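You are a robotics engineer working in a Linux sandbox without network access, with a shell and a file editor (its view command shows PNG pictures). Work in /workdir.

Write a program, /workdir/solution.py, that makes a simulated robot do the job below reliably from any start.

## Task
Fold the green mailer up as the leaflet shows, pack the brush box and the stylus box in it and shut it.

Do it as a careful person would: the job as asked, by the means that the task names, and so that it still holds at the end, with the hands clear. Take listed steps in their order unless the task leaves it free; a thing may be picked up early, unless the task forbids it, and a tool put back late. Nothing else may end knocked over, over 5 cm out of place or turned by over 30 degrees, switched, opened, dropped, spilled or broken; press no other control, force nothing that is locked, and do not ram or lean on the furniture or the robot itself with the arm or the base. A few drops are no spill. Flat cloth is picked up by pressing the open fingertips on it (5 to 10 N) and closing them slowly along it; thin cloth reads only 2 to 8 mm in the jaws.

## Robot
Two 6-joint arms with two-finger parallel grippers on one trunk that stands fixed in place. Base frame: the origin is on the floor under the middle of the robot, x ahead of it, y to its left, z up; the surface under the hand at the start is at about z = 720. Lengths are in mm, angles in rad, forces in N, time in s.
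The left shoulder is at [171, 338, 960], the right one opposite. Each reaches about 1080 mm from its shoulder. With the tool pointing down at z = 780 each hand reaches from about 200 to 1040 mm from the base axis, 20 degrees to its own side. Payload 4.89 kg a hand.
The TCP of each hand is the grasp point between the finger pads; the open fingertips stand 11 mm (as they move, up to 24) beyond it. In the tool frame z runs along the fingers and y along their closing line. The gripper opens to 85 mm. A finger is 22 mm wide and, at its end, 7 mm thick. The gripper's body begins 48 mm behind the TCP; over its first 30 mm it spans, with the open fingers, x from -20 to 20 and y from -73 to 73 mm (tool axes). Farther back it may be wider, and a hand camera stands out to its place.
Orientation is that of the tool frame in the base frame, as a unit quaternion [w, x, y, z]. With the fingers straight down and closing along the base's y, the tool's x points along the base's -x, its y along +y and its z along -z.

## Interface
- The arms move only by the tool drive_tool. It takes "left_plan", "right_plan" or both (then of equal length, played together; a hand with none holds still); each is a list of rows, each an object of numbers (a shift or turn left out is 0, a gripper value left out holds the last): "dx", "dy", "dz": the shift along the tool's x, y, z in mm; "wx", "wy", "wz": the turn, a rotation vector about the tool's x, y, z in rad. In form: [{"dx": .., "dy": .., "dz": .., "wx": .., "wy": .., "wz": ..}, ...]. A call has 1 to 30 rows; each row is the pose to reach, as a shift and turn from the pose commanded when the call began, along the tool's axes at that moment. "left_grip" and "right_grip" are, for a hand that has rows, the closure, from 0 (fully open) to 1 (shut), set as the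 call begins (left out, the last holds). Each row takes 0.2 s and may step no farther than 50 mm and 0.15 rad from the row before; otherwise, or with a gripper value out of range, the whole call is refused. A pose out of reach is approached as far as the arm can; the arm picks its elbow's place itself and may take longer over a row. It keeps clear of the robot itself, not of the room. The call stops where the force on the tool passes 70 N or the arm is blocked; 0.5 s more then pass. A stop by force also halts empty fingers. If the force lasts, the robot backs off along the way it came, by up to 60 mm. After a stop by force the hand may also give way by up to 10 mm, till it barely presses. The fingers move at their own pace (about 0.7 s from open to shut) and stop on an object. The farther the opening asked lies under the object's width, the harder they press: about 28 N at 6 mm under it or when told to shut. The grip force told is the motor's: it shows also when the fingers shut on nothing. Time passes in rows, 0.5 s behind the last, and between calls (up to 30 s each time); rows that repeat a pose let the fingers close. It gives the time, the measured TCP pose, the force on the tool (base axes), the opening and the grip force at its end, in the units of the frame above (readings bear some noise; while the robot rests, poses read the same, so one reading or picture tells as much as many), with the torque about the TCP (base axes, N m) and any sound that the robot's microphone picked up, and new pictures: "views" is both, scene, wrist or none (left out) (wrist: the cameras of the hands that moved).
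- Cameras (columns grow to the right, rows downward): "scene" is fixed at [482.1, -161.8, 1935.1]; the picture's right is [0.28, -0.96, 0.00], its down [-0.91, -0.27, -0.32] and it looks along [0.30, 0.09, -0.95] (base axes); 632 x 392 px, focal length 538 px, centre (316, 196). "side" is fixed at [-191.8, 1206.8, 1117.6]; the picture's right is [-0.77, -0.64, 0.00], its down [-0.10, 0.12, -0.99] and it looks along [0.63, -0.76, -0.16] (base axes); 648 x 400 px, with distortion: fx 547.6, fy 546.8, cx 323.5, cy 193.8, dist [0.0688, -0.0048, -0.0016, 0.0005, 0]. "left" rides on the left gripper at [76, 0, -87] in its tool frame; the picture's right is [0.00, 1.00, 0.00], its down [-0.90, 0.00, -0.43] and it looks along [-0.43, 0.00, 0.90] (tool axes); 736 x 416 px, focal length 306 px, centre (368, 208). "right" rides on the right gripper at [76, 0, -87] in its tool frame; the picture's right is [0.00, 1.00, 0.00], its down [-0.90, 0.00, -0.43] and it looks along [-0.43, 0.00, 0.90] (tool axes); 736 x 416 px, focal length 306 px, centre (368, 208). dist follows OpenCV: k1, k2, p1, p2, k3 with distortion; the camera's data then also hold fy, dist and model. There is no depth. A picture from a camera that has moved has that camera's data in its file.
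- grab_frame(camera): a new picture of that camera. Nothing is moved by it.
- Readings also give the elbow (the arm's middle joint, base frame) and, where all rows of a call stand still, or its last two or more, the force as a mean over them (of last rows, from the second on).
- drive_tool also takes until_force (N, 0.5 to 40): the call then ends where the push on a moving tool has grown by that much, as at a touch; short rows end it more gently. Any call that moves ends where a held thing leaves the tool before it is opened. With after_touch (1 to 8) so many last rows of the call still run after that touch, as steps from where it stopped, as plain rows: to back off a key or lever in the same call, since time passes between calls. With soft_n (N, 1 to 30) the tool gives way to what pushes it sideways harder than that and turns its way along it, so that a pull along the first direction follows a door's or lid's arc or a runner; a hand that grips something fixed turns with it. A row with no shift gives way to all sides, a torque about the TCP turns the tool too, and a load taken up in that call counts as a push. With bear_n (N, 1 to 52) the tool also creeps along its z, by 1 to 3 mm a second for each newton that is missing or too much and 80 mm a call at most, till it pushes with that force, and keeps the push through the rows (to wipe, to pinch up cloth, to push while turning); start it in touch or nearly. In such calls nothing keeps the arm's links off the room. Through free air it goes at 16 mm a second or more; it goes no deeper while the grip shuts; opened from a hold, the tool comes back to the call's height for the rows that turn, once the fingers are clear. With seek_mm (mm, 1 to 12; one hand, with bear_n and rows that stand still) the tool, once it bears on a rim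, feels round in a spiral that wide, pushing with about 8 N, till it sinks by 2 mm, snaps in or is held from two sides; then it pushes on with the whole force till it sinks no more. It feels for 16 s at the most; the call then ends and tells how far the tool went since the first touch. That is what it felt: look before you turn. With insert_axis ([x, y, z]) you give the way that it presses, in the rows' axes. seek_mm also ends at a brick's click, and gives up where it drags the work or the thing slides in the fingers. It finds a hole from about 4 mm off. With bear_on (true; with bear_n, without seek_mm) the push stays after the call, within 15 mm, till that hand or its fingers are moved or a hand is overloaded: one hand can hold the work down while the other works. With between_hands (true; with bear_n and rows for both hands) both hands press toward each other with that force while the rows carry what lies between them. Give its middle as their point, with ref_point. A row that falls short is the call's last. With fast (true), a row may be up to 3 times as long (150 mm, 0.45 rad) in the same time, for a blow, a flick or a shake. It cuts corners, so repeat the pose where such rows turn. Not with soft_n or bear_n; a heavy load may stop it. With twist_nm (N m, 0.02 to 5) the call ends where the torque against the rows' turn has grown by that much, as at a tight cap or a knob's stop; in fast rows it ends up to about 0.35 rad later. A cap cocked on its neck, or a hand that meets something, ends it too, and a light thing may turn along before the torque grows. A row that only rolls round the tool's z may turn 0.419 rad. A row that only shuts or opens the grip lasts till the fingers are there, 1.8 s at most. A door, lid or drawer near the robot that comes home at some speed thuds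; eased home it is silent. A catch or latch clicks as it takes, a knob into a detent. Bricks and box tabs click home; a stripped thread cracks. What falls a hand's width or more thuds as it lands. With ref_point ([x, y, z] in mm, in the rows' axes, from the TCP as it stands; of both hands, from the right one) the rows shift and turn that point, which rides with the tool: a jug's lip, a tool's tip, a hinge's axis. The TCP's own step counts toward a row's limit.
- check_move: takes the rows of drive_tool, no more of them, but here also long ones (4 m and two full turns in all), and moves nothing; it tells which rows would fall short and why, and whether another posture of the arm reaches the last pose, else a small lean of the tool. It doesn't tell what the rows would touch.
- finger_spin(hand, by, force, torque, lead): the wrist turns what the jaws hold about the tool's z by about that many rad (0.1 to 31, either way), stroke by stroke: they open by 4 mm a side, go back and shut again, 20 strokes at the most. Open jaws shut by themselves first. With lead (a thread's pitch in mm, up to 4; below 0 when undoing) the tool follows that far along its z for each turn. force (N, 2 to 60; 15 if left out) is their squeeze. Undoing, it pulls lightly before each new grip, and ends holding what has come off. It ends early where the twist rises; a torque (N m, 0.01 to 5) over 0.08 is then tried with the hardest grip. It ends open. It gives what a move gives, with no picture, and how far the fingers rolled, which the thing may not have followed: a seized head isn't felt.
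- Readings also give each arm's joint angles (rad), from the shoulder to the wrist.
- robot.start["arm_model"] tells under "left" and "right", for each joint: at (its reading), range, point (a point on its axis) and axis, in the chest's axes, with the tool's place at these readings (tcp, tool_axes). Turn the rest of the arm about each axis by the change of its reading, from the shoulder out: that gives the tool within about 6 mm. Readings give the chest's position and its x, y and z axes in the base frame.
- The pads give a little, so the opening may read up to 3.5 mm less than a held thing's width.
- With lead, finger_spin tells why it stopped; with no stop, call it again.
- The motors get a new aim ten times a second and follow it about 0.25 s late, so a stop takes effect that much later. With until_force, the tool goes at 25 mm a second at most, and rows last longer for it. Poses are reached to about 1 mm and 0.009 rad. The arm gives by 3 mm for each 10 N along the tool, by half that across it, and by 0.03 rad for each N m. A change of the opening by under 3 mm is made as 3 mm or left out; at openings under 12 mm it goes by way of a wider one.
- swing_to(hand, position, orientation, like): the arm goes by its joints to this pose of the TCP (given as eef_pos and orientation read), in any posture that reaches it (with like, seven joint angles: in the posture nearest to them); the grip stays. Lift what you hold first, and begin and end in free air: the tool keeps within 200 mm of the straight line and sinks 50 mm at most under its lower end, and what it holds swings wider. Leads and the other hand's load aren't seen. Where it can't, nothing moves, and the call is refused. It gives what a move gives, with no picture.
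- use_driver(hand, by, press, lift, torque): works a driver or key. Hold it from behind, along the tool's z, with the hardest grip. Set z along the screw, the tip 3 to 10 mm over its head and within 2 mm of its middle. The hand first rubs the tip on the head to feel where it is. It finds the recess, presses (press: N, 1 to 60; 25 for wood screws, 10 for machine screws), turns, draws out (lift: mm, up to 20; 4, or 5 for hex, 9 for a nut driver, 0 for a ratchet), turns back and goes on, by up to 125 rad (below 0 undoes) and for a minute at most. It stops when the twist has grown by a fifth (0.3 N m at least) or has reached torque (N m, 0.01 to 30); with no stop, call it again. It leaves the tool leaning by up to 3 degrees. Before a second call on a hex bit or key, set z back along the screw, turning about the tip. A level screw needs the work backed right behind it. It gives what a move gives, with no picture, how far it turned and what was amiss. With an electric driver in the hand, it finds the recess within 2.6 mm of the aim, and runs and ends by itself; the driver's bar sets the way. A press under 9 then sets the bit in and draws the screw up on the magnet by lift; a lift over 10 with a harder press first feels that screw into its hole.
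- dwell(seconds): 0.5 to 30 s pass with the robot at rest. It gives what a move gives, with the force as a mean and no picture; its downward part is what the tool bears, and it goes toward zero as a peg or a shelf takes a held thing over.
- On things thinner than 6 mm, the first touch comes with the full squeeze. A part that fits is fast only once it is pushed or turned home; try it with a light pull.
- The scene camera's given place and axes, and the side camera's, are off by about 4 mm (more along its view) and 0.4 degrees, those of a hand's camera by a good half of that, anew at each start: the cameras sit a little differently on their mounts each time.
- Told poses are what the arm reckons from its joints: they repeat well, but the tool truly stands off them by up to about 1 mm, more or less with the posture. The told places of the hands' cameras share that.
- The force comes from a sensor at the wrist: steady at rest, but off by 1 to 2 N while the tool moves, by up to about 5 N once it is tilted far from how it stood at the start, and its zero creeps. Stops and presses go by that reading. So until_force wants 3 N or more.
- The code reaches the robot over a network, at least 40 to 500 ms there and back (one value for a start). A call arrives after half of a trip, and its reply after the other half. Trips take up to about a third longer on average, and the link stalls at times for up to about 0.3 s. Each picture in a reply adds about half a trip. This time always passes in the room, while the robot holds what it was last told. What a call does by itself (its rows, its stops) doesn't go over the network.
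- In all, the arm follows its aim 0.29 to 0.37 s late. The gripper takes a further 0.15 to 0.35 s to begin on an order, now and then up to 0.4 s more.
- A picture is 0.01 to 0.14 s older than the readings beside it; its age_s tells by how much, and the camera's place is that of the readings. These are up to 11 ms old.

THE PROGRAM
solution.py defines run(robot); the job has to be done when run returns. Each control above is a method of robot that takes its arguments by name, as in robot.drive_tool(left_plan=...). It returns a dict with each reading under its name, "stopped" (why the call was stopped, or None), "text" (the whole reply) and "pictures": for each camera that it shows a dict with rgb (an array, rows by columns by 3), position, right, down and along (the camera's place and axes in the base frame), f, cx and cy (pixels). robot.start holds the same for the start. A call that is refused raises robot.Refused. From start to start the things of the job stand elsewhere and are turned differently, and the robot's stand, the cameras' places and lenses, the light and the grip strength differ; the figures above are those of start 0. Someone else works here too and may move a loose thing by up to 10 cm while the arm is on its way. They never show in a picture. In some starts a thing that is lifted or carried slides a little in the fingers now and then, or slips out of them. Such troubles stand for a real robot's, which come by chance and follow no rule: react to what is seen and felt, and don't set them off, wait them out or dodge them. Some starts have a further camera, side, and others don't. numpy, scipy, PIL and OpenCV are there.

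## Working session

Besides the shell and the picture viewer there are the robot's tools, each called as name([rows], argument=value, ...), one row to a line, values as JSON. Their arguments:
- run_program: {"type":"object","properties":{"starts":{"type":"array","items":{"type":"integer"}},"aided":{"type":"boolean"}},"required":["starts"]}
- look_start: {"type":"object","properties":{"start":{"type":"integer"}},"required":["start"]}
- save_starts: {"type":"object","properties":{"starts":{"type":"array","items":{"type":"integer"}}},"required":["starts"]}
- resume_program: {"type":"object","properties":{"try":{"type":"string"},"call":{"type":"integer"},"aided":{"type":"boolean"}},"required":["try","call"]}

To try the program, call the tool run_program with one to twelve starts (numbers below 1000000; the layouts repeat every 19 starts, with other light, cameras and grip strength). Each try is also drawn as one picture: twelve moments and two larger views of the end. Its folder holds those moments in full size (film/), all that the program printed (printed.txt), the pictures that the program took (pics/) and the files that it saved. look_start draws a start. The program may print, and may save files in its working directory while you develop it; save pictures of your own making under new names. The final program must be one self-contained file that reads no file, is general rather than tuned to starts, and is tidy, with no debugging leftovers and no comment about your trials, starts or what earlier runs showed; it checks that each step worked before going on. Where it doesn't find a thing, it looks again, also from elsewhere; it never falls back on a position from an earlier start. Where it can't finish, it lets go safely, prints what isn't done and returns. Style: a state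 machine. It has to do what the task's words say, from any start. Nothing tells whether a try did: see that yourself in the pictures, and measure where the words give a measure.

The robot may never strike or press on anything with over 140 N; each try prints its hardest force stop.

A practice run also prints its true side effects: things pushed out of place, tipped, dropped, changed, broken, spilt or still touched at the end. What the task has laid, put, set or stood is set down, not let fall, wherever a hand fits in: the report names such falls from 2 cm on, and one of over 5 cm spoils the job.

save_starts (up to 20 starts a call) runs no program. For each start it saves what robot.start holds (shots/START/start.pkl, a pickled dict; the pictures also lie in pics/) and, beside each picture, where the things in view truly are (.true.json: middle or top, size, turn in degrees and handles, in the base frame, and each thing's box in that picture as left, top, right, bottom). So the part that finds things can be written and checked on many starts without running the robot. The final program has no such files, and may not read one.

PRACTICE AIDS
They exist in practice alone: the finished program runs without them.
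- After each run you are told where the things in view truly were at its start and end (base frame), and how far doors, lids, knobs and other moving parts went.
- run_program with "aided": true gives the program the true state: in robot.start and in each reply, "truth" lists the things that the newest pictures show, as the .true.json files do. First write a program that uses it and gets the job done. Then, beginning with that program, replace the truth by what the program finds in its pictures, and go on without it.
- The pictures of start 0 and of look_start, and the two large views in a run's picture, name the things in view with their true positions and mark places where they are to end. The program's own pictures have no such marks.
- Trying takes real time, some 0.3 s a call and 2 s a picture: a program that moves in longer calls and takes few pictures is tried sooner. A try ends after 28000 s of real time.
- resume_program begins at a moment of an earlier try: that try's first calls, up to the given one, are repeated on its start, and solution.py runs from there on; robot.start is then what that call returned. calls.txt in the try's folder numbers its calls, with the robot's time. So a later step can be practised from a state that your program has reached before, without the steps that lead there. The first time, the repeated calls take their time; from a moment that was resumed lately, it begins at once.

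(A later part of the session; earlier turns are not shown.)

```bash
cd /workdir/dev && cat job.py blank.py
```

```text
# ---------------------------------------------------------------- moving about the mailer and looking at it

TABLE = 720.0
WORK_YAW = -58.0


class Bench(Rig):
    """What is known of the things on the table, and the moves that every step is made of."""

    def __init__(self, robot):
        super().__init__(robot)
        self.arms = {h: Arm(robot.start["arm_model"][h], np.array(robot.start["chest position"])) for h in HANDS}
        self.box = dict(x=0.0, y=0.0, z=TABLE, yaw=0.0)
        self.items = {}
        self.level = {}
        self.settled = set()
        self.facts = set()
        self.held = None

    def floor(self, hand=None):
        """The mailer's frame, at the height at which this hand feels the table."""
        return floor_pose(dict(self.box, z=self.level.get(hand, self.box["z"])))

    def local(self, hand):
        return np.linalg.inv(self.floor(hand)) @ self.aim[hand]

    def angle(self, panel):
        return self.box.get(panel, 0.0)

    def within_reach(self, hand, build, toward=None):
        """build(lean, toward), with the least lean (toward the shoulder, unless told) that brings the pose within reach."""
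        arm = self.arms[hand]
        toward = bearing(arm.points[0] - build(0, 0)[:3, 3]) if toward is None else toward
        for lean in range(0, 50, 4):
            if arm.reaches(t := build(lean, toward)):
                return t
        raise Trouble("a place is out of the %s hand's reach" % hand)

    def nearer(self, hand, t):
        """A pose, drawn toward the shoulder as far as it takes to reach it."""
        arm = self.arms[hand]
        step = 15 * heading(bearing(arm.points[0] - t[:3, 3]))
        return next((p for k in range(20) if arm.reaches(p := shift(*(k * step)) @ t)), t)

    def lifted(self, hand, height):
        """The hand's pose, with the fingertips at least that high over the table."""
        return self.nearer(hand, raised(self.aim[hand], max(0.0, TABLE + height - tip_of(self.aim[hand])[2])))

    def travel(self, left=None, right=None, **options):
        """Moves through free air by the given poses."""
        ways = {}
        for hand, goals in zip(HANDS, (left, right)):
            if goals is not None:
                goals = [self.aim[hand], *np.reshape(goals, (-1, 4, 4))]
                ways[hand] = [passage(hand, a, b) for a, b in zip(goals, goals[1:])]
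        for legs in zip(*ways.values()):
            count = max(map(len, legs))
            for leg in legs:
                leg += leg[-1:] * (count - len(leg))
        return self.move(**{h: sum(legs, []) for h, legs in ways.items()}, step=45, swing=0.14, **options)

    def framed(self, ways):
        return {k: self.floor(k) @ np.array(v) if k in HANDS else v for k, v in ways.items()}

    def go(self, **ways):
        """travel(), with poses in the mailer's frame."""
        return self.travel(**self.framed(ways))

    def work(self, **ways):
        """move(), with poses in the mailer's frame."""
        return self.move(**self.framed(ways))

    def enter(self, **ways):
        """Comes down from above on the first of each hand's poses, and goes on by the others."""
        return self.go(**{k: [overhead(v[0]), *v] if k in HANDS else v for k, v in ways.items()})

    def leave(self, **ways):
        """Goes by each hand's poses, then straight up and to where it sees the mailer."""
        self.go(**{h: [*v, overhead((v or [self.local(h)])[-1]), look_pose(h)] for h, v in ways.items()}, rest=2, views="wrist")
        self.sync(*(h for h in ways if np.linalg.norm((self.measured(h) - self.aim[h])[:3, 3]) > 1.8))

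    def stand_back(self, hand):
        if tip_of(self.local(hand))[0] * SIDES[hand] < 240:
            self.go(**{hand: [overhead(self.local(hand)), rest_pose(hand)]})

    def press(self, hand, t, newtons):
        """Sets the fingertips down at a touching pose and bears on it with that force."""
        self.work(**{hand: raised(t, 6)}, rest=2)
        idle = self.force(hand)[2]
        self.work(**{hand: [t, pressed(t, newtons)]}, step=5, rest=2)
        for _ in range(4):
            missing = newtons - (self.force(hand)[2] - idle)
            if abs(missing) < 0.25 * newtons:
                return
            self.move(**{hand: pressed(self.aim[hand], min(missing, 12.0))}, step=5, rest=2)
        raise Trouble("the %s hand finds nothing firm to bear on" % hand)

    def hold(self, name):
        """Has one hand keep the mailer in place in the way named, unless it does so already."""
        if self.held == name:
            return
        self.release()
        hand, t, way, gap, newtons, pinch = HOLDS[name]
        self.enter(**{hand: way + [t] * pinch, hand + "_grip": closure(gap)}, rest=1)
        self.held = name
        if pinch:
            self.work(**{hand: t, hand + "_grip": 1}, rest=6)
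            if not 0.6 < self.gap(hand) < 7:
                raise Trouble("the front wall is not between the fingers")
            self.work(**{hand: pressed(t, newtons)}, rest=1)
        elif newtons:
            self.press(hand, t, newtons)
        else:
            self.work(**{hand: t}, step=5)

    def release(self):
        """Takes the holding hand away, and looks where the mailer has come to rest."""
        if self.held:
            hand, t, way, gap, _, pinch = HOLDS[self.held]
            if pinch:
                self.work(**{hand: t, hand + "_grip": closure(gap)}, rest=4)
            self.held = None
            self.leave(**{hand: way[::-1]})
            self.look()

    def views(self, *cameras):
        """The newest pictures of these cameras, with the grippers blanked out."""
        found = []
        for camera in cameras:
            picture = (self.last.get("pictures") or {}).get(camera) or self.robot.grab_frame(camera=camera)["pictures"][camera]
            view = corrected(dict(picture, camera=camera), self.box)
            hidden = np.zeros(view["rgb"].shape[:2], np.uint8)
            for hand in HANDS:
                for part in gripper_parts(self.gap(hand))[:11 if hand == camera else None]:
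                    corners = apply(self.measured(hand), part)
                    if ((corners - view["position"]) @ view["along"]).min() > 5:
                        cv2.fillConvexPoly(hidden, cv2.convexHull(project(view, corners).astype(np.int32)), 1)
            hidden = cv2.dilate(hidden, np.ones((7, 7), np.uint8)) > 0
            green, evidence = greenness(view["rgb"])
            found.append(dict(picture, camera=camera, hidden=hidden, green=np.where(hidden, np.nan, green), evidence=evidence * ~hidden))
        return found

    def measure(self, views, state, doubts, slack=3.0):
        """The state that fits the views best, from a guess at it, and the share of its edges that are seen."""
        state = scan(views, state, doubts)
        free = dict(x=slack, y=slack, yaw=slack / 2, **{n: 4.0 for n in PANELS if n in state and n not in self.settled})
        state, tally = fit(views, state, free, (15, 10, 7, 5, 3, 2, 2)[slack < 10:])
        return state, agreement(tally)

    def look(self, doubts=(), rivals=(), slack=3.0):
        """Measures the mailer with the free hands' cameras.

        doubts gives the whole range for panels that may stand anywhere; rivals are other guesses at the angles."""
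        views = self.views(*(h for h in HANDS if not self.held or h != HOLDS[self.held].hand))
        guesses = [self.box] + [{**self.box, **rival} for rival in rivals]
        found = [self.measure(views, guess, dict(doubts), slack) for guess in guesses]
        if max(share for _, share in found) < 0.35:
            yaws = self.box["yaw"] + np.arange(-60, 61, 4)
            wider = views + self.views("scene")
            found += [self.measure(views, search_mailer(wider, guess, yaws)[1], dict(doubts), 10.0) for guess in guesses]
        state, share = max(found, key=lambda f: likeness(views, f[0]))
        if share < 0.22:
            raise Trouble("the mailer does not show where it should")
        self.box = state


# ---------------------------------------------------------------- the flat blank

CAGE_CORNER, CAGE_RANGE = (144.0, 59.3), 70.0


class Placing(Bench):
    """Finds the things, and slides the blank to where both hands can work on it."""

    def survey(self, attempt):
        """Lifts both hands to a place from which they see the table; each attempt has its own."""
        x, y = ((560, 300), (700, 220), (480, 420))[attempt % 3]
        goals = {h: tip_at((x, -y * s, TABLE + 300), stance(180 - 25 * s)) for h, s in SIDES.items()}
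        self.travel(**{h: [self.lifted(h, 260), goals[h]] for h in HANDS}, rest=2, views="both")

    def find_mailer(self, attempt):
        if attempt:
            self.survey(attempt - 1)
        views = self.views("scene", *(HANDS if attempt else ()))
        match, rough = search_mailer(views, self.box, np.arange(-180, 180, 4))
        if match > 0.6 and on_table((rough["x"], rough["y"])):
            self.box = self.measure(views, rough, {}, 10.0)[0]
            self.turning_place = np.array([max(715.0, self.box["x"] - 50), -20.0])
            self.work_place = np.array([np.clip(self.box["x"] - 175, 678.0, 700.0), -24.0])
            self.facts.add("found")

    def find_items(self, attempt, items=(BRUSH, STYLUS)):
        if attempt:
            self.survey(attempt - 1)
        for camera in ("scene", *HANDS):
            missing = [item for item in items if item not in self.items]
            for view in self.views(*[camera] * bool(missing)):
                self.items.update({i: place for i in missing if (place := self.spot(view, i)) is not None})

    def spot(self, view, item, base=0.0):
        return find_item(corrected(view, self.box), item, self.box["z"] + base)

    def in_place(self):
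        off = np.linalg.norm(self.work_place - (self.box["x"], self.box["y"]))
        return len(self.level) == 2 and off < 12 and abs(wrap(WORK_YAW - self.box["yaw"])) < 4

    def route(self, swing):
        """The blank's frames while it is turned by that much, and then drawn to the working place if the turn is complete."""
        yaw, place = self.box["yaw"], np.array([self.box["x"], self.box["y"]])
        middle = self.turning_place if abs(swing) > 15 else place
        frames = [shift(*(place + s * (middle - place))) @ turn(UP, yaw) for s in np.linspace(0, 1, 5)]
        frames += [shift(*middle) @ turn(UP, yaw + s * swing) for s in np.linspace(0, 1, 2 + int(abs(swing) // 6))[1:]]
        if abs(wrap(WORK_YAW - yaw - swing)) < 0.1:
            frames += [shift(*(middle + s * (self.work_place - middle))) @ turn(UP, WORK_YAW) for s in np.linspace(0, 1, 5)[1:]]
        return frames

    def in_the_way(self, item, place):
        """Whether an item there would be swept along by the blank, or lie where the fingers have to work."""
        spine = [(*(place[:2] + s * (item.size[0] - item.size[1]) / 2 * heading(place[2])[:2]), 0) for s in (-1, 0, 1)]
        gaps = [gap_to_blank(apply(np.linalg.inv(f), spine)) - item.size[1] / 2 for f in self.route(wrap(WORK_YAW - self.box["yaw"]))]
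        return min(gaps) < 0 or gaps[-1] < 40

    def cage_pose(self, hand, frame, corner, play, height):
        """Shut fingers in a corner between a side flap and an ear."""
        x, y, _ = apply(frame, (*(np.add(CAGE_CORNER, play) * corner), 0))
        camera, z = bearing(corner[0] * frame[:3, 0]), self.level.get(hand, TABLE) + height
        return self.within_reach(hand, lambda lean, toward: standing(x, y, z, stance(camera, lean, toward)))

    def cage_plan(self):
        """The opposite corners to push the blank by, and how far they let it turn."""
        rest, options = wrap(WORK_YAW - self.box["yaw"]), []
        for corner in ((1, 1), (1, -1), (-1, 1), (-1, -1)):
            off = wrap(self.box["yaw"] + bearing(np.multiply(CAGE_CORNER, corner)) - 90)
            if abs(off) <= CAGE_RANGE:
                swing = float(np.clip(rest, -CAGE_RANGE - off, CAGE_RANGE - off))
                options.append((abs(swing) - 0.01 * (swing == rest) * max(abs(off), abs(off + swing)), corner, swing))
        _, corner, swing = max(options)
        return {"left": corner, "right": (-corner[0], -corner[1])}, swing

    def feel_table(self, hand):
        if not self.move(**{hand: raised(self.aim[hand], -16)}, step=1.5, until_force=3):
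            raise Trouble("the table was not felt")
        t = self.measured(hand)
        return tip_of(t)[2] - sag(t)

    def place_blank(self, attempt):
        """Cages the blank between the fingers of both hands, by two opposite corners, and slides it."""
        corners, _ = self.cage_plan()
        for height in (110, 45):
            before = self.floor()
            self.travel(**{h: [self.lifted(h, height), self.cage_pose(h, before, corners[h], 8, height)] for h in HANDS},
                        left_grip=1, right_grip=1, rest=1, views="wrist")
            self.look(slack=10.0)
            if np.linalg.norm((self.floor() - before)[:3, 3]) > 30 or self.cage_plan()[0] != corners:
                return
        frame, swing = self.floor(), self.cage_plan()[1]
        self.move(**{h: self.cage_pose(h, frame, corners[h], 8, 8) for h in HANDS})
        if len(self.level) < 2:
            levels = {h: self.feel_table(h) for h in HANDS}
            if abs(levels["left"] - levels["right"]) > 2.2:
                raise Trouble("a finger came down on the card")
            self.level = levels
        frames = self.route(swing)
        self.move(**{h: [self.cage_pose(h, frame, corners[h], *p) for p in ((8, 0), (8, -1.8), (1.5, -1.8))] for h in HANDS}, step=5)
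        self.move(**{h: [self.cage_pose(h, f, corners[h], 1.5, -1.8) for f in frames] for h in HANDS}, step=14, rest=1)
        self.box.update(x=frames[-1][0, 3], y=frames[-1][1, 3], yaw=bearing(frames[-1][:3, 0]))
        self.move(**{h: [self.cage_pose(h, frames[-1], corners[h], *p) for p in ((4, 3), (8, 110))] for h in HANDS}, rest=1, views="wrist")
        self.look(slack=10.0)

    def calibrate(self, attempt):
        """Sees the blank from several sides, which tells how each hand's camera sits on its mount."""
        views = []
        for stands in (((-100, -70, 250), (110, 130, 40)), ((-140, 20, 180), (140, 20, 0)), ((-60, 150, 100), (60, -110, -80))):
            self.go(**{h: tip_at((x, y, 120), stance(camera)) for h, (x, y, camera) in zip(HANDS, stands)}, rest=2, views="wrist")
            views += self.views(*HANDS)
        free = dict(x=15.0, y=15.0, yaw=7.0)
        free.update({(h, i): 1.5 if i < 3 else 0.2 for h in HANDS for i in range(6)})
        state, tally = fit(views, dict(self.box, z=float(np.mean(list(self.level.values())))), free, (10, 6, 4, 3, 2, 2, 1.5))
        self.leave(left=[], right=[])
        if agreement(tally) > 0.4:
            self.box = state
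            self.facts.add("calibrated")
        self.look()
```

```bash
cd /workdir/dev && cat fold.py pack.py machine.py
```

```text
# ---------------------------------------------------------------- folding

class Folding(Placing):
    """A crease keeps only a part of a fold, so each panel is bent far beyond its angle and held there for a while."""

    keep = 0.575

    def overbend(self, attempt):
        return min(90 / self.keep + 6 * attempt, 166.0)

    def bear_on_table(self, hand, t):
        """The height over a pose at which the fingers just bear on the table, and the force read in free air."""
        idle, height = self.force(hand), 0.0
        for _ in range(3):
            height -= 2.8
            self.work(**{hand: raised(t, height)}, step=4, rest=3)
            borne = (self.force(hand) - idle)[2]
            if borne > 3:
                return height + SOFTNESS * (borne - 2.0), idle
        return -1.5, idle

    def lift_edge(self, hand, edge, first, last, seconds, newtons):
        """Butts the fingertips against a panel's cut edge and carries it up by friction, so that it stays raised."""
        first = first if first > 5 else 0.0
        beside = edge(first, -8)
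        self.enter(**{hand: [raised(beside, 20), raised(beside, 5)], hand + "_grip": 1}, rest=3)
        height, idle = (-4.0, self.force(hand)) if first else self.bear_on_table(hand, beside)
        self.work(**{hand: raised(beside, height)}, rest=1)
        depth, holding = SOFTNESS * newtons, self.local(OTHER[hand])
        for _ in range(5):
            brace = shift(*(0.45 * depth * beside[:3, 0] * (1, 1, 0))) @ holding
            self.work(**{hand: raised(edge(first, depth), height), OTHER[hand]: brace}, step=4, rest=3)
            push = (self.force(hand) - idle) @ self.aim[hand][:3, 0]
            if push > 0.85 * newtons:
                break
            depth += min(0.45 * (newtons - push), 3.0)
        else:
            raise Trouble("the edge of the card was not felt")
        way = [raised(edge(a, depth), height) for a in sweep(first, last, 5)[1:]]
        self.work(**{hand: way[0]}, step=2.5)
        self.work(**{hand: way[1:]}, step=5, rest=1)
        self.dwell(seconds)
        self.work(**{hand: edge(last, -8), OTHER[hand]: holding}, step=10)
        self.leave(**{hand: []})

    def bend(self, hand, push, first, last, back_to, seconds=8.0):
        """Pushes a panel over, holds it so that its crease sets, and lets it come back gently."""
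        self.work(**{hand: [push(a) for a in sweep(first, last, 12)]}, step=15, rest=1)
        self.dwell(seconds)
        self.work(**{hand: [push(a) for a in sweep(last, back_to, 15)[1:]]}, step=20)

    def lift_lid(self, attempt):
        self.hold("floor from the front")
        angle = 36 + 4 * attempt
        self.lift_edge("left", lid_edge, self.angle("lid"), angle, 5, 12)
        self.box.update(back=0.0, lid=0.4 * angle)
        self.look({"lid": (0, 40)})

    def lift_back(self, attempt):
        """Reaches under the raised lid and pushes it up by its root, which raises the back wall."""
        self.hold("floor from the front")
        way = lid_scoop(self.angle("lid"))
        self.enter(left=way[:1], left_grip=1)
        self.work(left=way[1:], step=10)
        self.bend("left", lid_push, 62, 105, 50)
        self.box.update(back=105 * self.keep, lid=14.0, tuck=0.0)
        self.leave(left=[shift(-90, 60) @ lid_push(50)])
        self.look({"back": (0, 100), "lid": (0, 90)}, [dict(back=0.0)])

    def lift_front(self, attempt):
        self.hold("floor from the left")
        angle = 62 + 6 * attempt
        self.lift_edge("right", front_edge, self.angle("front"), angle, 3, 24 + attempt)
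        self.box["front"] = 0.45 * angle
        self.look({"front": (0, 60)})

    def fold_wall(self, wall, angle, seconds=8.0):
        hand, first = ("left", 55) if wall == "back" else ("right", 21)
        self.enter(**{hand: [behind(wall)], hand + "_grip": 1})
        self.bend(hand, lambda a: wall_push(wall, a), first, angle, 70, seconds)
        self.leave(**{hand: [behind(wall)]})

    def fold_front(self, attempt):
        self.hold("floor from the left")
        self.fold_wall("front", self.overbend(attempt))
        self.box.update({"front": 90.0, "left front ear": -20.0, "right front ear": -20.0})
        self.look({"front": (20, 110), "left front ear+right front ear": (-30, 0)})

    def fold_back(self, attempt):
        self.hold("right flap")
        self.fold_wall("back", self.overbend(attempt))
        self.box.update({"back": 88.0, "lid": 5.0, "left back ear": -6.0, "right back ear": -6.0})
        self.look({"back": (50, 110), "lid": (-20, 40)})

    def hold_front(self, hand):
        self.hold("front wall, " + hand)
        self.box["front"] = 90.0

    def fold_ear(self, side, wall, attempt):
        self.hold_front(OTHER[side])
        name = "%s %s ear" % (side, wall)
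        first = min(self.angle(name), 60) - 17

        def push(angle):
            return ear_push(side, wall, self.box, angle)
        self.enter(**{side: [aside(side, push(first)), push(first)], side + "_grip": 1})
        self.bend(side, push, first, self.overbend(attempt), 65)
        self.box[name] = 90.0
        self.leave(**{side: [aside(side, push(65))]})
        self.look({"back": (60, 100), name: (-20, 120)})

    def straighten_back(self, attempt):
        """Pushing the ears in leans the back wall out again, and then their tips stand too high for the side walls."""
        self.hold_front("right")
        self.fold_wall("back", 96 + 3 * attempt, 1 + 4 * attempt)
        self.box["back"] = 85.0
        self.look({"back": (60, 100)})

    def lift_side(self, side, attempt):
        self.hold_front(OTHER[side])
        self.lift_edge(side, side_edge(side), self.angle(side + " outer"), 86, 5 + 4 * attempt, 8.5)
        self.box.update(side_angles(side, 43.0, 0.0, 0.0))
        self.look({side + " outer": (0, 70)})

    def roll_side(self, side, attempt):
        """Stands the outer wall up and rolls the inner wall over the ears, between the two fingers."""
        self.hold_front(OTHER[side])
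        clicks, way = self.clicks, [roll_over(side, *stage) for stage in ROLL]
        self.enter(**{side: [shift(SIDES[side] * 35) @ way[0], way[0]], side + "_grip": closure(ROLL[0][3])})
        for stage, t, after in zip(ROLL, way, way[1:] + way[-1:]):
            self.work(**{side: [t, t, t, after], side + "_grip": closure(stage[3] if stage[3] > 10 else 3)}, step=12, rest=1)
        self.work(**{side: way[-1], side + "_grip": closure(32)}, rest=4)
        self.box.update(side_angles(side, 90.0, 90.0, 90.0))
        self.leave(**{side: [raised(way[-1], 60)]})
        self.see_side(side, clicks)

    def see_side(self, side, clicks):
        if self.clicks > clicks:
            self.settle_side(side)
        self.look(rivals=[] if side in self.facts else [side_angles(side, *a) for a in ((45, 40, 40), (50, 10, 70), (60, 50, 50))])

    def rolled(self, side):
        return self.angle(side + " outer") > 78 and self.angle(side + " top") + self.angle(side + " inner") > 160

    def settle_side(self, side):
        folds = {**side_angles(side, 90.0, 90.0, 90.0), side + " front ear": 90.0, side + " back ear": 90.0}
        if OTHER[side] in self.facts:
            folds.update(front=90.0, back=89.0)
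        self.box.update(folds)
        self.settled.update(folds)
        self.facts.add(side)

    def seat_side(self, side, attempt):
        """Presses on the wall's top till the tab clicks into the floor."""
        self.hold_front(OTHER[side])
        clicks, top = self.clicks, shift(SIDES[side] * (0, -2.5, 2.5, 0)[attempt % 4]) @ wall_top(side)
        self.enter(**{side: [raised(top, 20)], side + "_grip": 1})
        self.press(side, top, min(20 + 10 * attempt, 45))
        self.leave(**{side: [raised(top, 20)]})
        self.see_side(side, clicks)

    def open_lid(self, attempt):
        """Leans the lid back, out of the way of the side flaps and the hands; a back ear keeps the wall up meanwhile."""
        self.hold("front wall, left" if "back" in self.settled else "back ear")
        back, lid = self.angle("back"), self.angle("lid")
        self.enter(right=[lid_prop(back, lid + 15) @ shift(z=-40), lid_prop(back, lid + 15)], right_grip=1)
        self.bend("right", lambda a: lid_prop(back, -a), -lid - 15, 62 + 8 * attempt, 10, 6)
        self.box["lid"] = -28.0
        self.leave(right=[lid_prop(back, -10) @ shift(z=-40)])
        self.release()
        self.look({"lid": (-60, 20)})

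    def lid_aside(self):
        return self.angle("back") + self.angle("lid") < 70

    def fold_wings(self, attempt):
        """Folds both wings in, and lowers the lid by them till the side walls keep them."""
        self.release()
        back, lid = self.angle("back"), self.angle("lid")
        upright, lowered, eased = LID_UPRIGHT - back, 148 + 3 * attempt - back, 133 + 3 * attempt - back
        wings = {h: self.angle(h + " wing") for h in HANDS}

        def both(*stages, away=0.0, newtons=0.0):
            return {h: [pressed(wing_grip(h, back, a, wings[h] + share * (92 - wings[h])) @ shift(z=-away), newtons)
                        for a, share in stages] for h in HANDS}

        def grips(gap):
            return {h + "_grip": closure(gap) for h in HANDS}
        self.enter(**{h: both((lid, 0), away=45)[h] + both((lid, 0))[h] for h in HANDS}, **grips(38), rest=1)
        self.work(**both(*((a, 0) for a in sweep(lid, max(lid, upright)))), step=10)
        lid = max(lid, upright)
        self.work(**both((lid, 0)), **grips(0), rest=6)
        if not all(0.6 < self.gap(h) < 7 for h in HANDS):
            raise Trouble("a wing is not between the fingers")
        self.work(**both(*((a, 0) for a in sweep(lid, upright, 4)), newtons=7), step=10, rest=1)
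        self.work(**both(*((upright, s) for s in np.linspace(0, 1, 17)), newtons=7), rest=1)
        self.work(**both(*((a, 1) for a in sweep(upright, lowered, 4)), newtons=3), rest=1)
        self.dwell(8)
        self.work(**both(*((a, 1) for a in sweep(lowered, eased, 4))))
        ends = {h: wing_grip(h, back, eased, 87) for h in HANDS}
        self.work(**ends, rest=2)
        self.work(**ends, **grips(44), rest=5)
        self.box.update({"lid": eased - 1, "left wing": 87.0, "right wing": 87.0})
        self.leave(**{h: [t @ shift(z=-110)] for h, t in ends.items()})
        self.see_lid()

    def see_lid(self):
        self.look({"lid": (0, 95), "tuck": (0, 120), "left wing": (0, 90), "right wing": (0, 90)})

    def wings_in(self):
        return self.angle("lid") > 30 and all(self.angle(h + " wing") > 75 for h in HANDS)

    def fold_tuck(self, attempt):
        """Butts the tuck's end edge toward the lid's hinge and sweeps it round its crease."""
        self.hold("back wall")
        back, lid, tuck = map(self.angle, ("back", "lid", "tuck"))
        self.enter(right=[raised(tuck_end(back, lid, tuck, -18), 20), tuck_end(back, lid, tuck, -12)], right_grip=1, rest=2)
        idle, depth = self.force("right"), 0.0
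        for depth in (0.0, 2.5, 5.0, 7.5) if tuck < 15 else ():
            self.work(right=tuck_end(back, lid, tuck, depth), step=5, rest=2)
            if (self.force("right") - idle) @ self.aim["right"][:3, 0] > 10:
                break
        lids = lambda a: np.interp(a, (tuck, tuck + 25), (lid, 136 - back))
        self.work(right=[tuck_end(back, lids(a), a, np.interp(a, (0, 30, 80), (depth + 1, depth + 2, 1))) for a in sweep(tuck, 112, 6)], step=6, rest=1)
        self.dwell(5)
        self.work(right=[tuck_end(back, 136 - back, a) for a in sweep(112, 60, 12)] + [tuck_end(back, 136 - back, 60, -15)], step=10)
        self.box.update(lid=130 - back, tuck=66.0)
        self.leave(right=[raised(tuck_end(back, 136 - back, 60, -25), 50)])
        self.see_lid()

    def shut_lid(self, attempt):
        """Leads the tuck in behind the front wall and presses the lid down level."""
        self.hold("back wall")
        back, lid, tuck = map(self.angle, ("back", "lid", "tuck"))
        entered = 159 - back
        if lid < 72 or tuck < 88:
            way = [straddle(back, lid, a) for a in sweep(tuck - 15, 122)]
            self.enter(right=[raised(way[0], 15)], right_grip=closure(STRADDLE))
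            self.work(right=way + [straddle(back, a, 122) for a in sweep(lid, entered, 4)], step=8)
            self.work(right=[lid_press(back, entered + 1, lean) for lean in sweep(40, -18)], step=8)
        else:
            entered = lid - 8
            self.enter(right=[lid_press(back, entered, back + entered - 180)], right_grip=closure(STRADDLE))
        way = [lid_press(back, a, back + a - 180) for a in sweep(entered + 2, 182.5 + attempt - back, 3)]
        self.work(right=way, step=4, until_force=25, rest=1)
        self.dwell(5)
        self.box.update(lid=180 - back, tuck=90.0)
        self.leave(right=[])
        self.release()
        self.look({"lid": (30, 95)}, [dict(lid=60.0, tuck=70.0)])

    def is_shut(self):
        return self.angle("back") + self.angle("lid") > 176 and self.angle("tuck") > 80


# ---------------------------------------------------------------- packing

PARKING = {BRUSH: ((670, -400), (650, -480), (770, -450)), STYLUS: ((635, 330), (635, 410), (720, 360))}
GRIP_DEPTH = 13.0


def item_pose(item, y, lean, height):
    """The tool pose that has an item in the mailer, its lowest edge at that height over the floor."""
    axes = stance(0 if item.across else -90, lean, -90)
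    middle = (0, y, CARD + height + (item.size[2] * abs(axes[2, 2]) + item.size[1] * abs(axes[1, 2])) / 2)
    return tip_at(middle + axes[:, 2] * (GRIP_DEPTH - item.size[2] / 2), axes, item.size[item.across])


class Job(Folding):
    """All the steps."""

    def grasp_pose(self, item):
        """The fingers on two sides of an item, with the camera toward the robot."""
        hand, (x, y, yaw), width = item.hand, self.items[item], item.size[item.across]
        shoulder = bearing(self.arms[hand].points[0] - (x, y, 0))
        camera = wrap(2 * (yaw + 90 * (1 - item.across) - shoulder)) / 2 + shoulder
        height = self.level.get(hand, TABLE) + item.size[2] - GRIP_DEPTH

        def build(lean, toward):
            axes = stance(camera, lean, toward)
            return standing(x, y, height - min(sag(axes, width), 3.0), axes, width)
        return self.within_reach(hand, build, camera if abs(wrap(camera - shoulder)) < 55 else None)

    def holds_item(self, item):
        return self.last[item.hand + "_grip_force"] > 6 and self.gap(item.hand) > item.size[item.across] - 6

    def find_again(self, item):
        self.items.pop(item, None)
        for attempt in range(4):
            self.find_items(attempt, [item])
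            if item in self.items:
                return
        raise Trouble("the %s is nowhere to be seen" % item.name)

    def approach(self, item):
        """Brings the open fingers close over an item, looking at it on the way; tells whether it has stayed where it was."""
        hand = item.hand
        for distance in (105, 38):
            near = self.grasp_pose(item) @ shift(z=-distance)
            way = [near]
            if np.linalg.norm((near - self.aim[hand])[:2, 3]) > 120:
                way = [self.lifted(hand, 245), self.nearer(hand, near @ shift(z=-145)), near]
            self.travel(**{hand: way, hand + "_grip": closure(item.size[item.across] + 20)}, rest=2, views="wrist")
            place = self.spot(self.views(hand)[0], item)
            if place is None:
                self.move(**{hand: [self.lifted(hand, 100), self.lifted(hand, 245)]})
                self.find_again(item)
                return False
            off, self.items[item] = place - self.items[item], place
            if np.linalg.norm(off[:2]) > 0.3 * distance or abs(wrap(2 * off[2])) > 25:
                return False
        return True

    def take(self, item):
        """Picks an item up from the table; gives the pose in which it was gripped."""
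        hand = item.hand
        if item not in self.items:
            self.find_again(item)
        if not any(self.approach(item) for _ in range(4)):
            raise Trouble("the %s does not stay in sight" % item.name)
        t = self.grasp_pose(item)
        self.move(**{hand: t @ shift(z=-30)})
        if self.move(**{hand: t}, step=5, until_force=7):
            raise Trouble("a finger met something beside the " + item.name)
        self.move(**{hand: t, hand + "_grip": closure(item.size[item.across] - 4)}, rest=5)
        self.carried = item
        self.carry(item, [t @ shift(z=-15), t @ shift(z=-40)], step=12)
        return t

    def carry(self, item, way, step=30.0):
        """Moves an item through free air, and makes sure that it is still in the fingers."""
        way = [self.aim[item.hand], *way]
        stopped = self.move(**{item.hand: [t for a, b in zip(way, way[1:]) for t in passage(item.hand, a, b)]}, step=step, rest=1)
        if stopped or not self.holds_item(item):
            self.carried = None
            self.items.pop(item, None)
            raise Trouble("the %s is not in the fingers" % item.name)

    def set_down(self, item, t, margin=8.0):
        """Lowers an item to a pose, or till it touches, and opens the fingers."""
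        hand = item.hand
        self.move(**{hand: t}, step=5, until_force=7, rest=1)
        self.move(**{hand: self.aim[hand], hand + "_grip": closure(item.size[item.across] + margin)}, rest=5)
        self.carried = None
        self.items.pop(item, None)

    def park(self, item):
        """Moves an item to a free place near the robot."""
        spots = [s for s in PARKING[item] if "calibrated" in self.facts or not self.in_the_way(item, np.array([*s, self.items[item][2]]))]
        t = self.take(item)
        place = np.array([*(spots or PARKING[item])[0], self.items[item][2]])
        t = shift(*(place - self.items[item])[:2]) @ t
        self.carry(item, [raised(t, 35)])
        self.set_down(item, raised(t, -1), 16.0)
        self.move(**{item.hand: t @ shift(z=-105)}, rest=2, views="wrist")
        if (seen := self.spot(self.views(item.hand)[0], item)) is None:
            raise Trouble("the %s does not lie where it was put" % item.name)
        self.items[item] = seen

    def obstacles(self):
        return [item for item, place in self.items.items() if self.in_the_way(item, place)]

    def clear_the_way(self, attempt):
        self.park(self.obstacles()[0])

    def peek(self, item):
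        """Looks into the mailer, and notes whether an item is in it; gives its place there if it lies flat and free."""
        hand = item.hand
        self.go(**{hand: peek_pose(hand)}, rest=2, views="wrist")
        view = self.views(hand)[0]
        if share_inside(corrected(view, self.box), item, self.floor()) > 0.3:
            self.facts.add(item)
        place = self.spot(view, item, CARD)
        return None if place is None else (*apply(np.linalg.inv(self.floor()), (*place[:2], 0))[:2], place[2] - self.box["yaw"])

    def pack(self, item, attempt):
        self.release()
        hand, s = item.hand, SIDES[item.hand]
        if attempt:
            self.stand_back(OTHER[hand])
            self.peek(item)
            self.leave(**{hand: []})
            if item in self.facts:
                return
        self.find_again(item)
        if self.grasp_pose(item)[2, 2] > -0.99:
            self.park(item)
        self.take(item)
        self.go(**{OTHER[hand]: look_pose(OTHER[hand])}, rest=2, views="wrist")
        self.box = self.measure(self.views(OTHER[hand]), self.box, {}, 10.0)[0]
        self.stand_back(OTHER[hand])
        t = item_pose(item, 12, 10, 6) if item is BRUSH else item_pose(item, -20, 0, 1)
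        over = t @ shift(z=-78)
        round_lid = shift(225 * s, np.clip(tip_of(self.local(hand))[1], 0, 160)) @ over
        self.carry(item, self.floor(hand) @ np.array([shift(z=-40) @ round_lid, shift(170 * s, 0, -15) @ over, shift(150 * s) @ over, over]))
        self.carry(item, [self.floor(hand) @ t @ shift(z=-20)], step=12)
        self.set_down(item, self.floor(hand) @ t, 6.0)
        self.work(**{hand: [t @ shift(z=-25), t @ shift(z=-110)]}, step=20)
        self.peek(item)
        self.leave(**{hand: []})
        self.look()

    def make_room(self, attempt):
        """Pushes the brush box toward the back wall, till the stylus box fits in front of it."""
        self.stand_back("left")
        place = self.peek(BRUSH)
        if place and place[1] - 18 - 52 * abs(math.sin(math.radians(place[2]))) > 4 and abs(place[0]) < 19:
            self.facts.add("room")
        else:
            x, y = place[:2] if place else (0.0, 12.0)
            start, end = max(y - 38, -29.0), -3.0 + 3 * attempt
            way = [standing(x, start, 45, stance(0, -5, -90)), standing(x, start, CARD + 5, stance(0, -5, -90)), standing(x, end, CARD + 5, stance(0, 6, -90))]
            self.go(right=[raised(way[0], 80)], right_grip=1)
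            self.work(right=way[0])
            self.work(right=way[1:], step=5, until_force=10, rest=1)
            self.work(right=[shift(y=-4) @ self.local("right"), shift(0, -8, 110) @ self.local("right")], step=20)
        self.leave(right=[])
        self.look()

    def recover(self):
        """Lets go of everything, draws both hands clear and finds the mailer again."""
        self.sync(*HANDS)
        if self.carried:
            hand = self.carried.hand
            self.set_down(self.carried, raised(self.aim[hand], TABLE - tip_of(self.aim[hand])[2]))
        self.held = None
        pinching = {h + "_grip": closure(self.gap(h) + 25) for h in HANDS if self.gap(h) > 0.6 and self.last[h + "_grip_force"] > 6}
        self.move(**self.aim, **pinching, rest=4)
        self.move(**{h: self.nearer(h, t @ shift(z=-np.clip(TABLE + 245 - tip_of(t)[2], 0, 70))) for h, t in self.aim.items()}, step=15)
        self.move(**{h: self.lifted(h, 245) for h in HANDS})
        if "found" in self.facts:
            self.leave(left=[], right=[])
            self.look({n: (-30, 120) for n in PANELS if n in self.box and n not in self.settled}, slack=10.0)


# ---------------------------------------------------------------- the state machine

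State = namedtuple("State", "name done act tries needs", defaults=(3, None))


def build_states(job):
    """The states in their order. Each acts till its check holds; needs names an earlier state whose check must still hold."""
    def known(fact):
        return lambda: fact in job.facts

    def over(panel, degrees):
        return lambda: job.angle(panel) > degrees

    states = [
        State("find the mailer", known("found"), job.find_mailer, 4),
        State("find the boxes", lambda: len(job.items) == 2, job.find_items, 4),
        State("clear the way", lambda: not job.obstacles(), job.clear_the_way, 6, "find the boxes"),
        State("place the blank", job.in_place, job.place_blank, 9),
        State("calibrate the cameras", known("calibrated"), job.calibrate, 3, "place the blank"),
        State("lift the lid", over("lid", 8), job.lift_lid, 4),
        State("lift the back wall", over("back", 40), job.lift_back, 3, "lift the lid"),
        State("lift the front wall", over("front", 20), job.lift_front, 4),
        State("fold the front wall", over("front", 76), job.fold_front, 3, "lift the front wall"),
        State("fold the back wall", over("back", 79), job.fold_back),
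    ]
    for side in ("right", "left"):
        for wall in ("back", "front"):
            ear = "%s %s ear" % (side, wall)
            states.append(State("fold the " + ear, over(ear, 70), partial(job.fold_ear, side, wall)))
    states += [State("straighten the back wall", over("back", 82), job.straighten_back),
               State("lean the lid back", job.lid_aside, job.open_lid)]
    for side in HANDS:
        lift, roll = "lift the %s side" % side, "roll the %s side" % side
        states += [State(lift, over(side + " outer", 33), partial(job.lift_side, side), 4, "straighten the back wall"),
                   State(roll, partial(job.rolled, side), partial(job.roll_side, side), 3, lift),
                   State("seat the %s side" % side, known(side), partial(job.seat_side, side), 4, roll)]
    return states + [
        State("keep the lid back", job.lid_aside, job.open_lid),
        State("pack the brush box", known(BRUSH), partial(job.pack, BRUSH), 5),
        State("make room", known("room"), job.make_room, 4),
        State("pack the stylus box", known(STYLUS), partial(job.pack, STYLUS), 5),
        State("fold the wings", job.wings_in, job.fold_wings, 4),
        State("fold the tuck", over("tuck", 48), job.fold_tuck, 4, "fold the wings"),
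        State("shut the lid", job.is_shut, job.shut_lid, 4, "fold the tuck"),
    ]


def recover(job):
    for _ in range(2):
        try:
            return job.recover()
        except (Trouble, job.robot.Refused) as trouble:
            print("while letting go:", trouble)


def run(robot):
    job = Job(robot)
    states = build_states(job)
    names = [state.name for state in states]
    index, attempts = 0, Counter()
    while index < len(states):
        state = states[index]
        if state.done():
            index += 1
        elif state.needs and not states[names.index(state.needs)].done():
            index = names.index(state.needs)
        elif attempts[state.name] == state.tries:
            recover(job)
            print("not done:", "; ".join(names[index:]))
            return
        else:
            attempts[state.name] += 1
            try:
                state.act(attempts[state.name] - 1)
            except (Trouble, robot.Refused) as trouble:
                print("%s: %s" % (state.name, trouble))
                recover(job)
    print("the mailer is folded, packed and shut")
```

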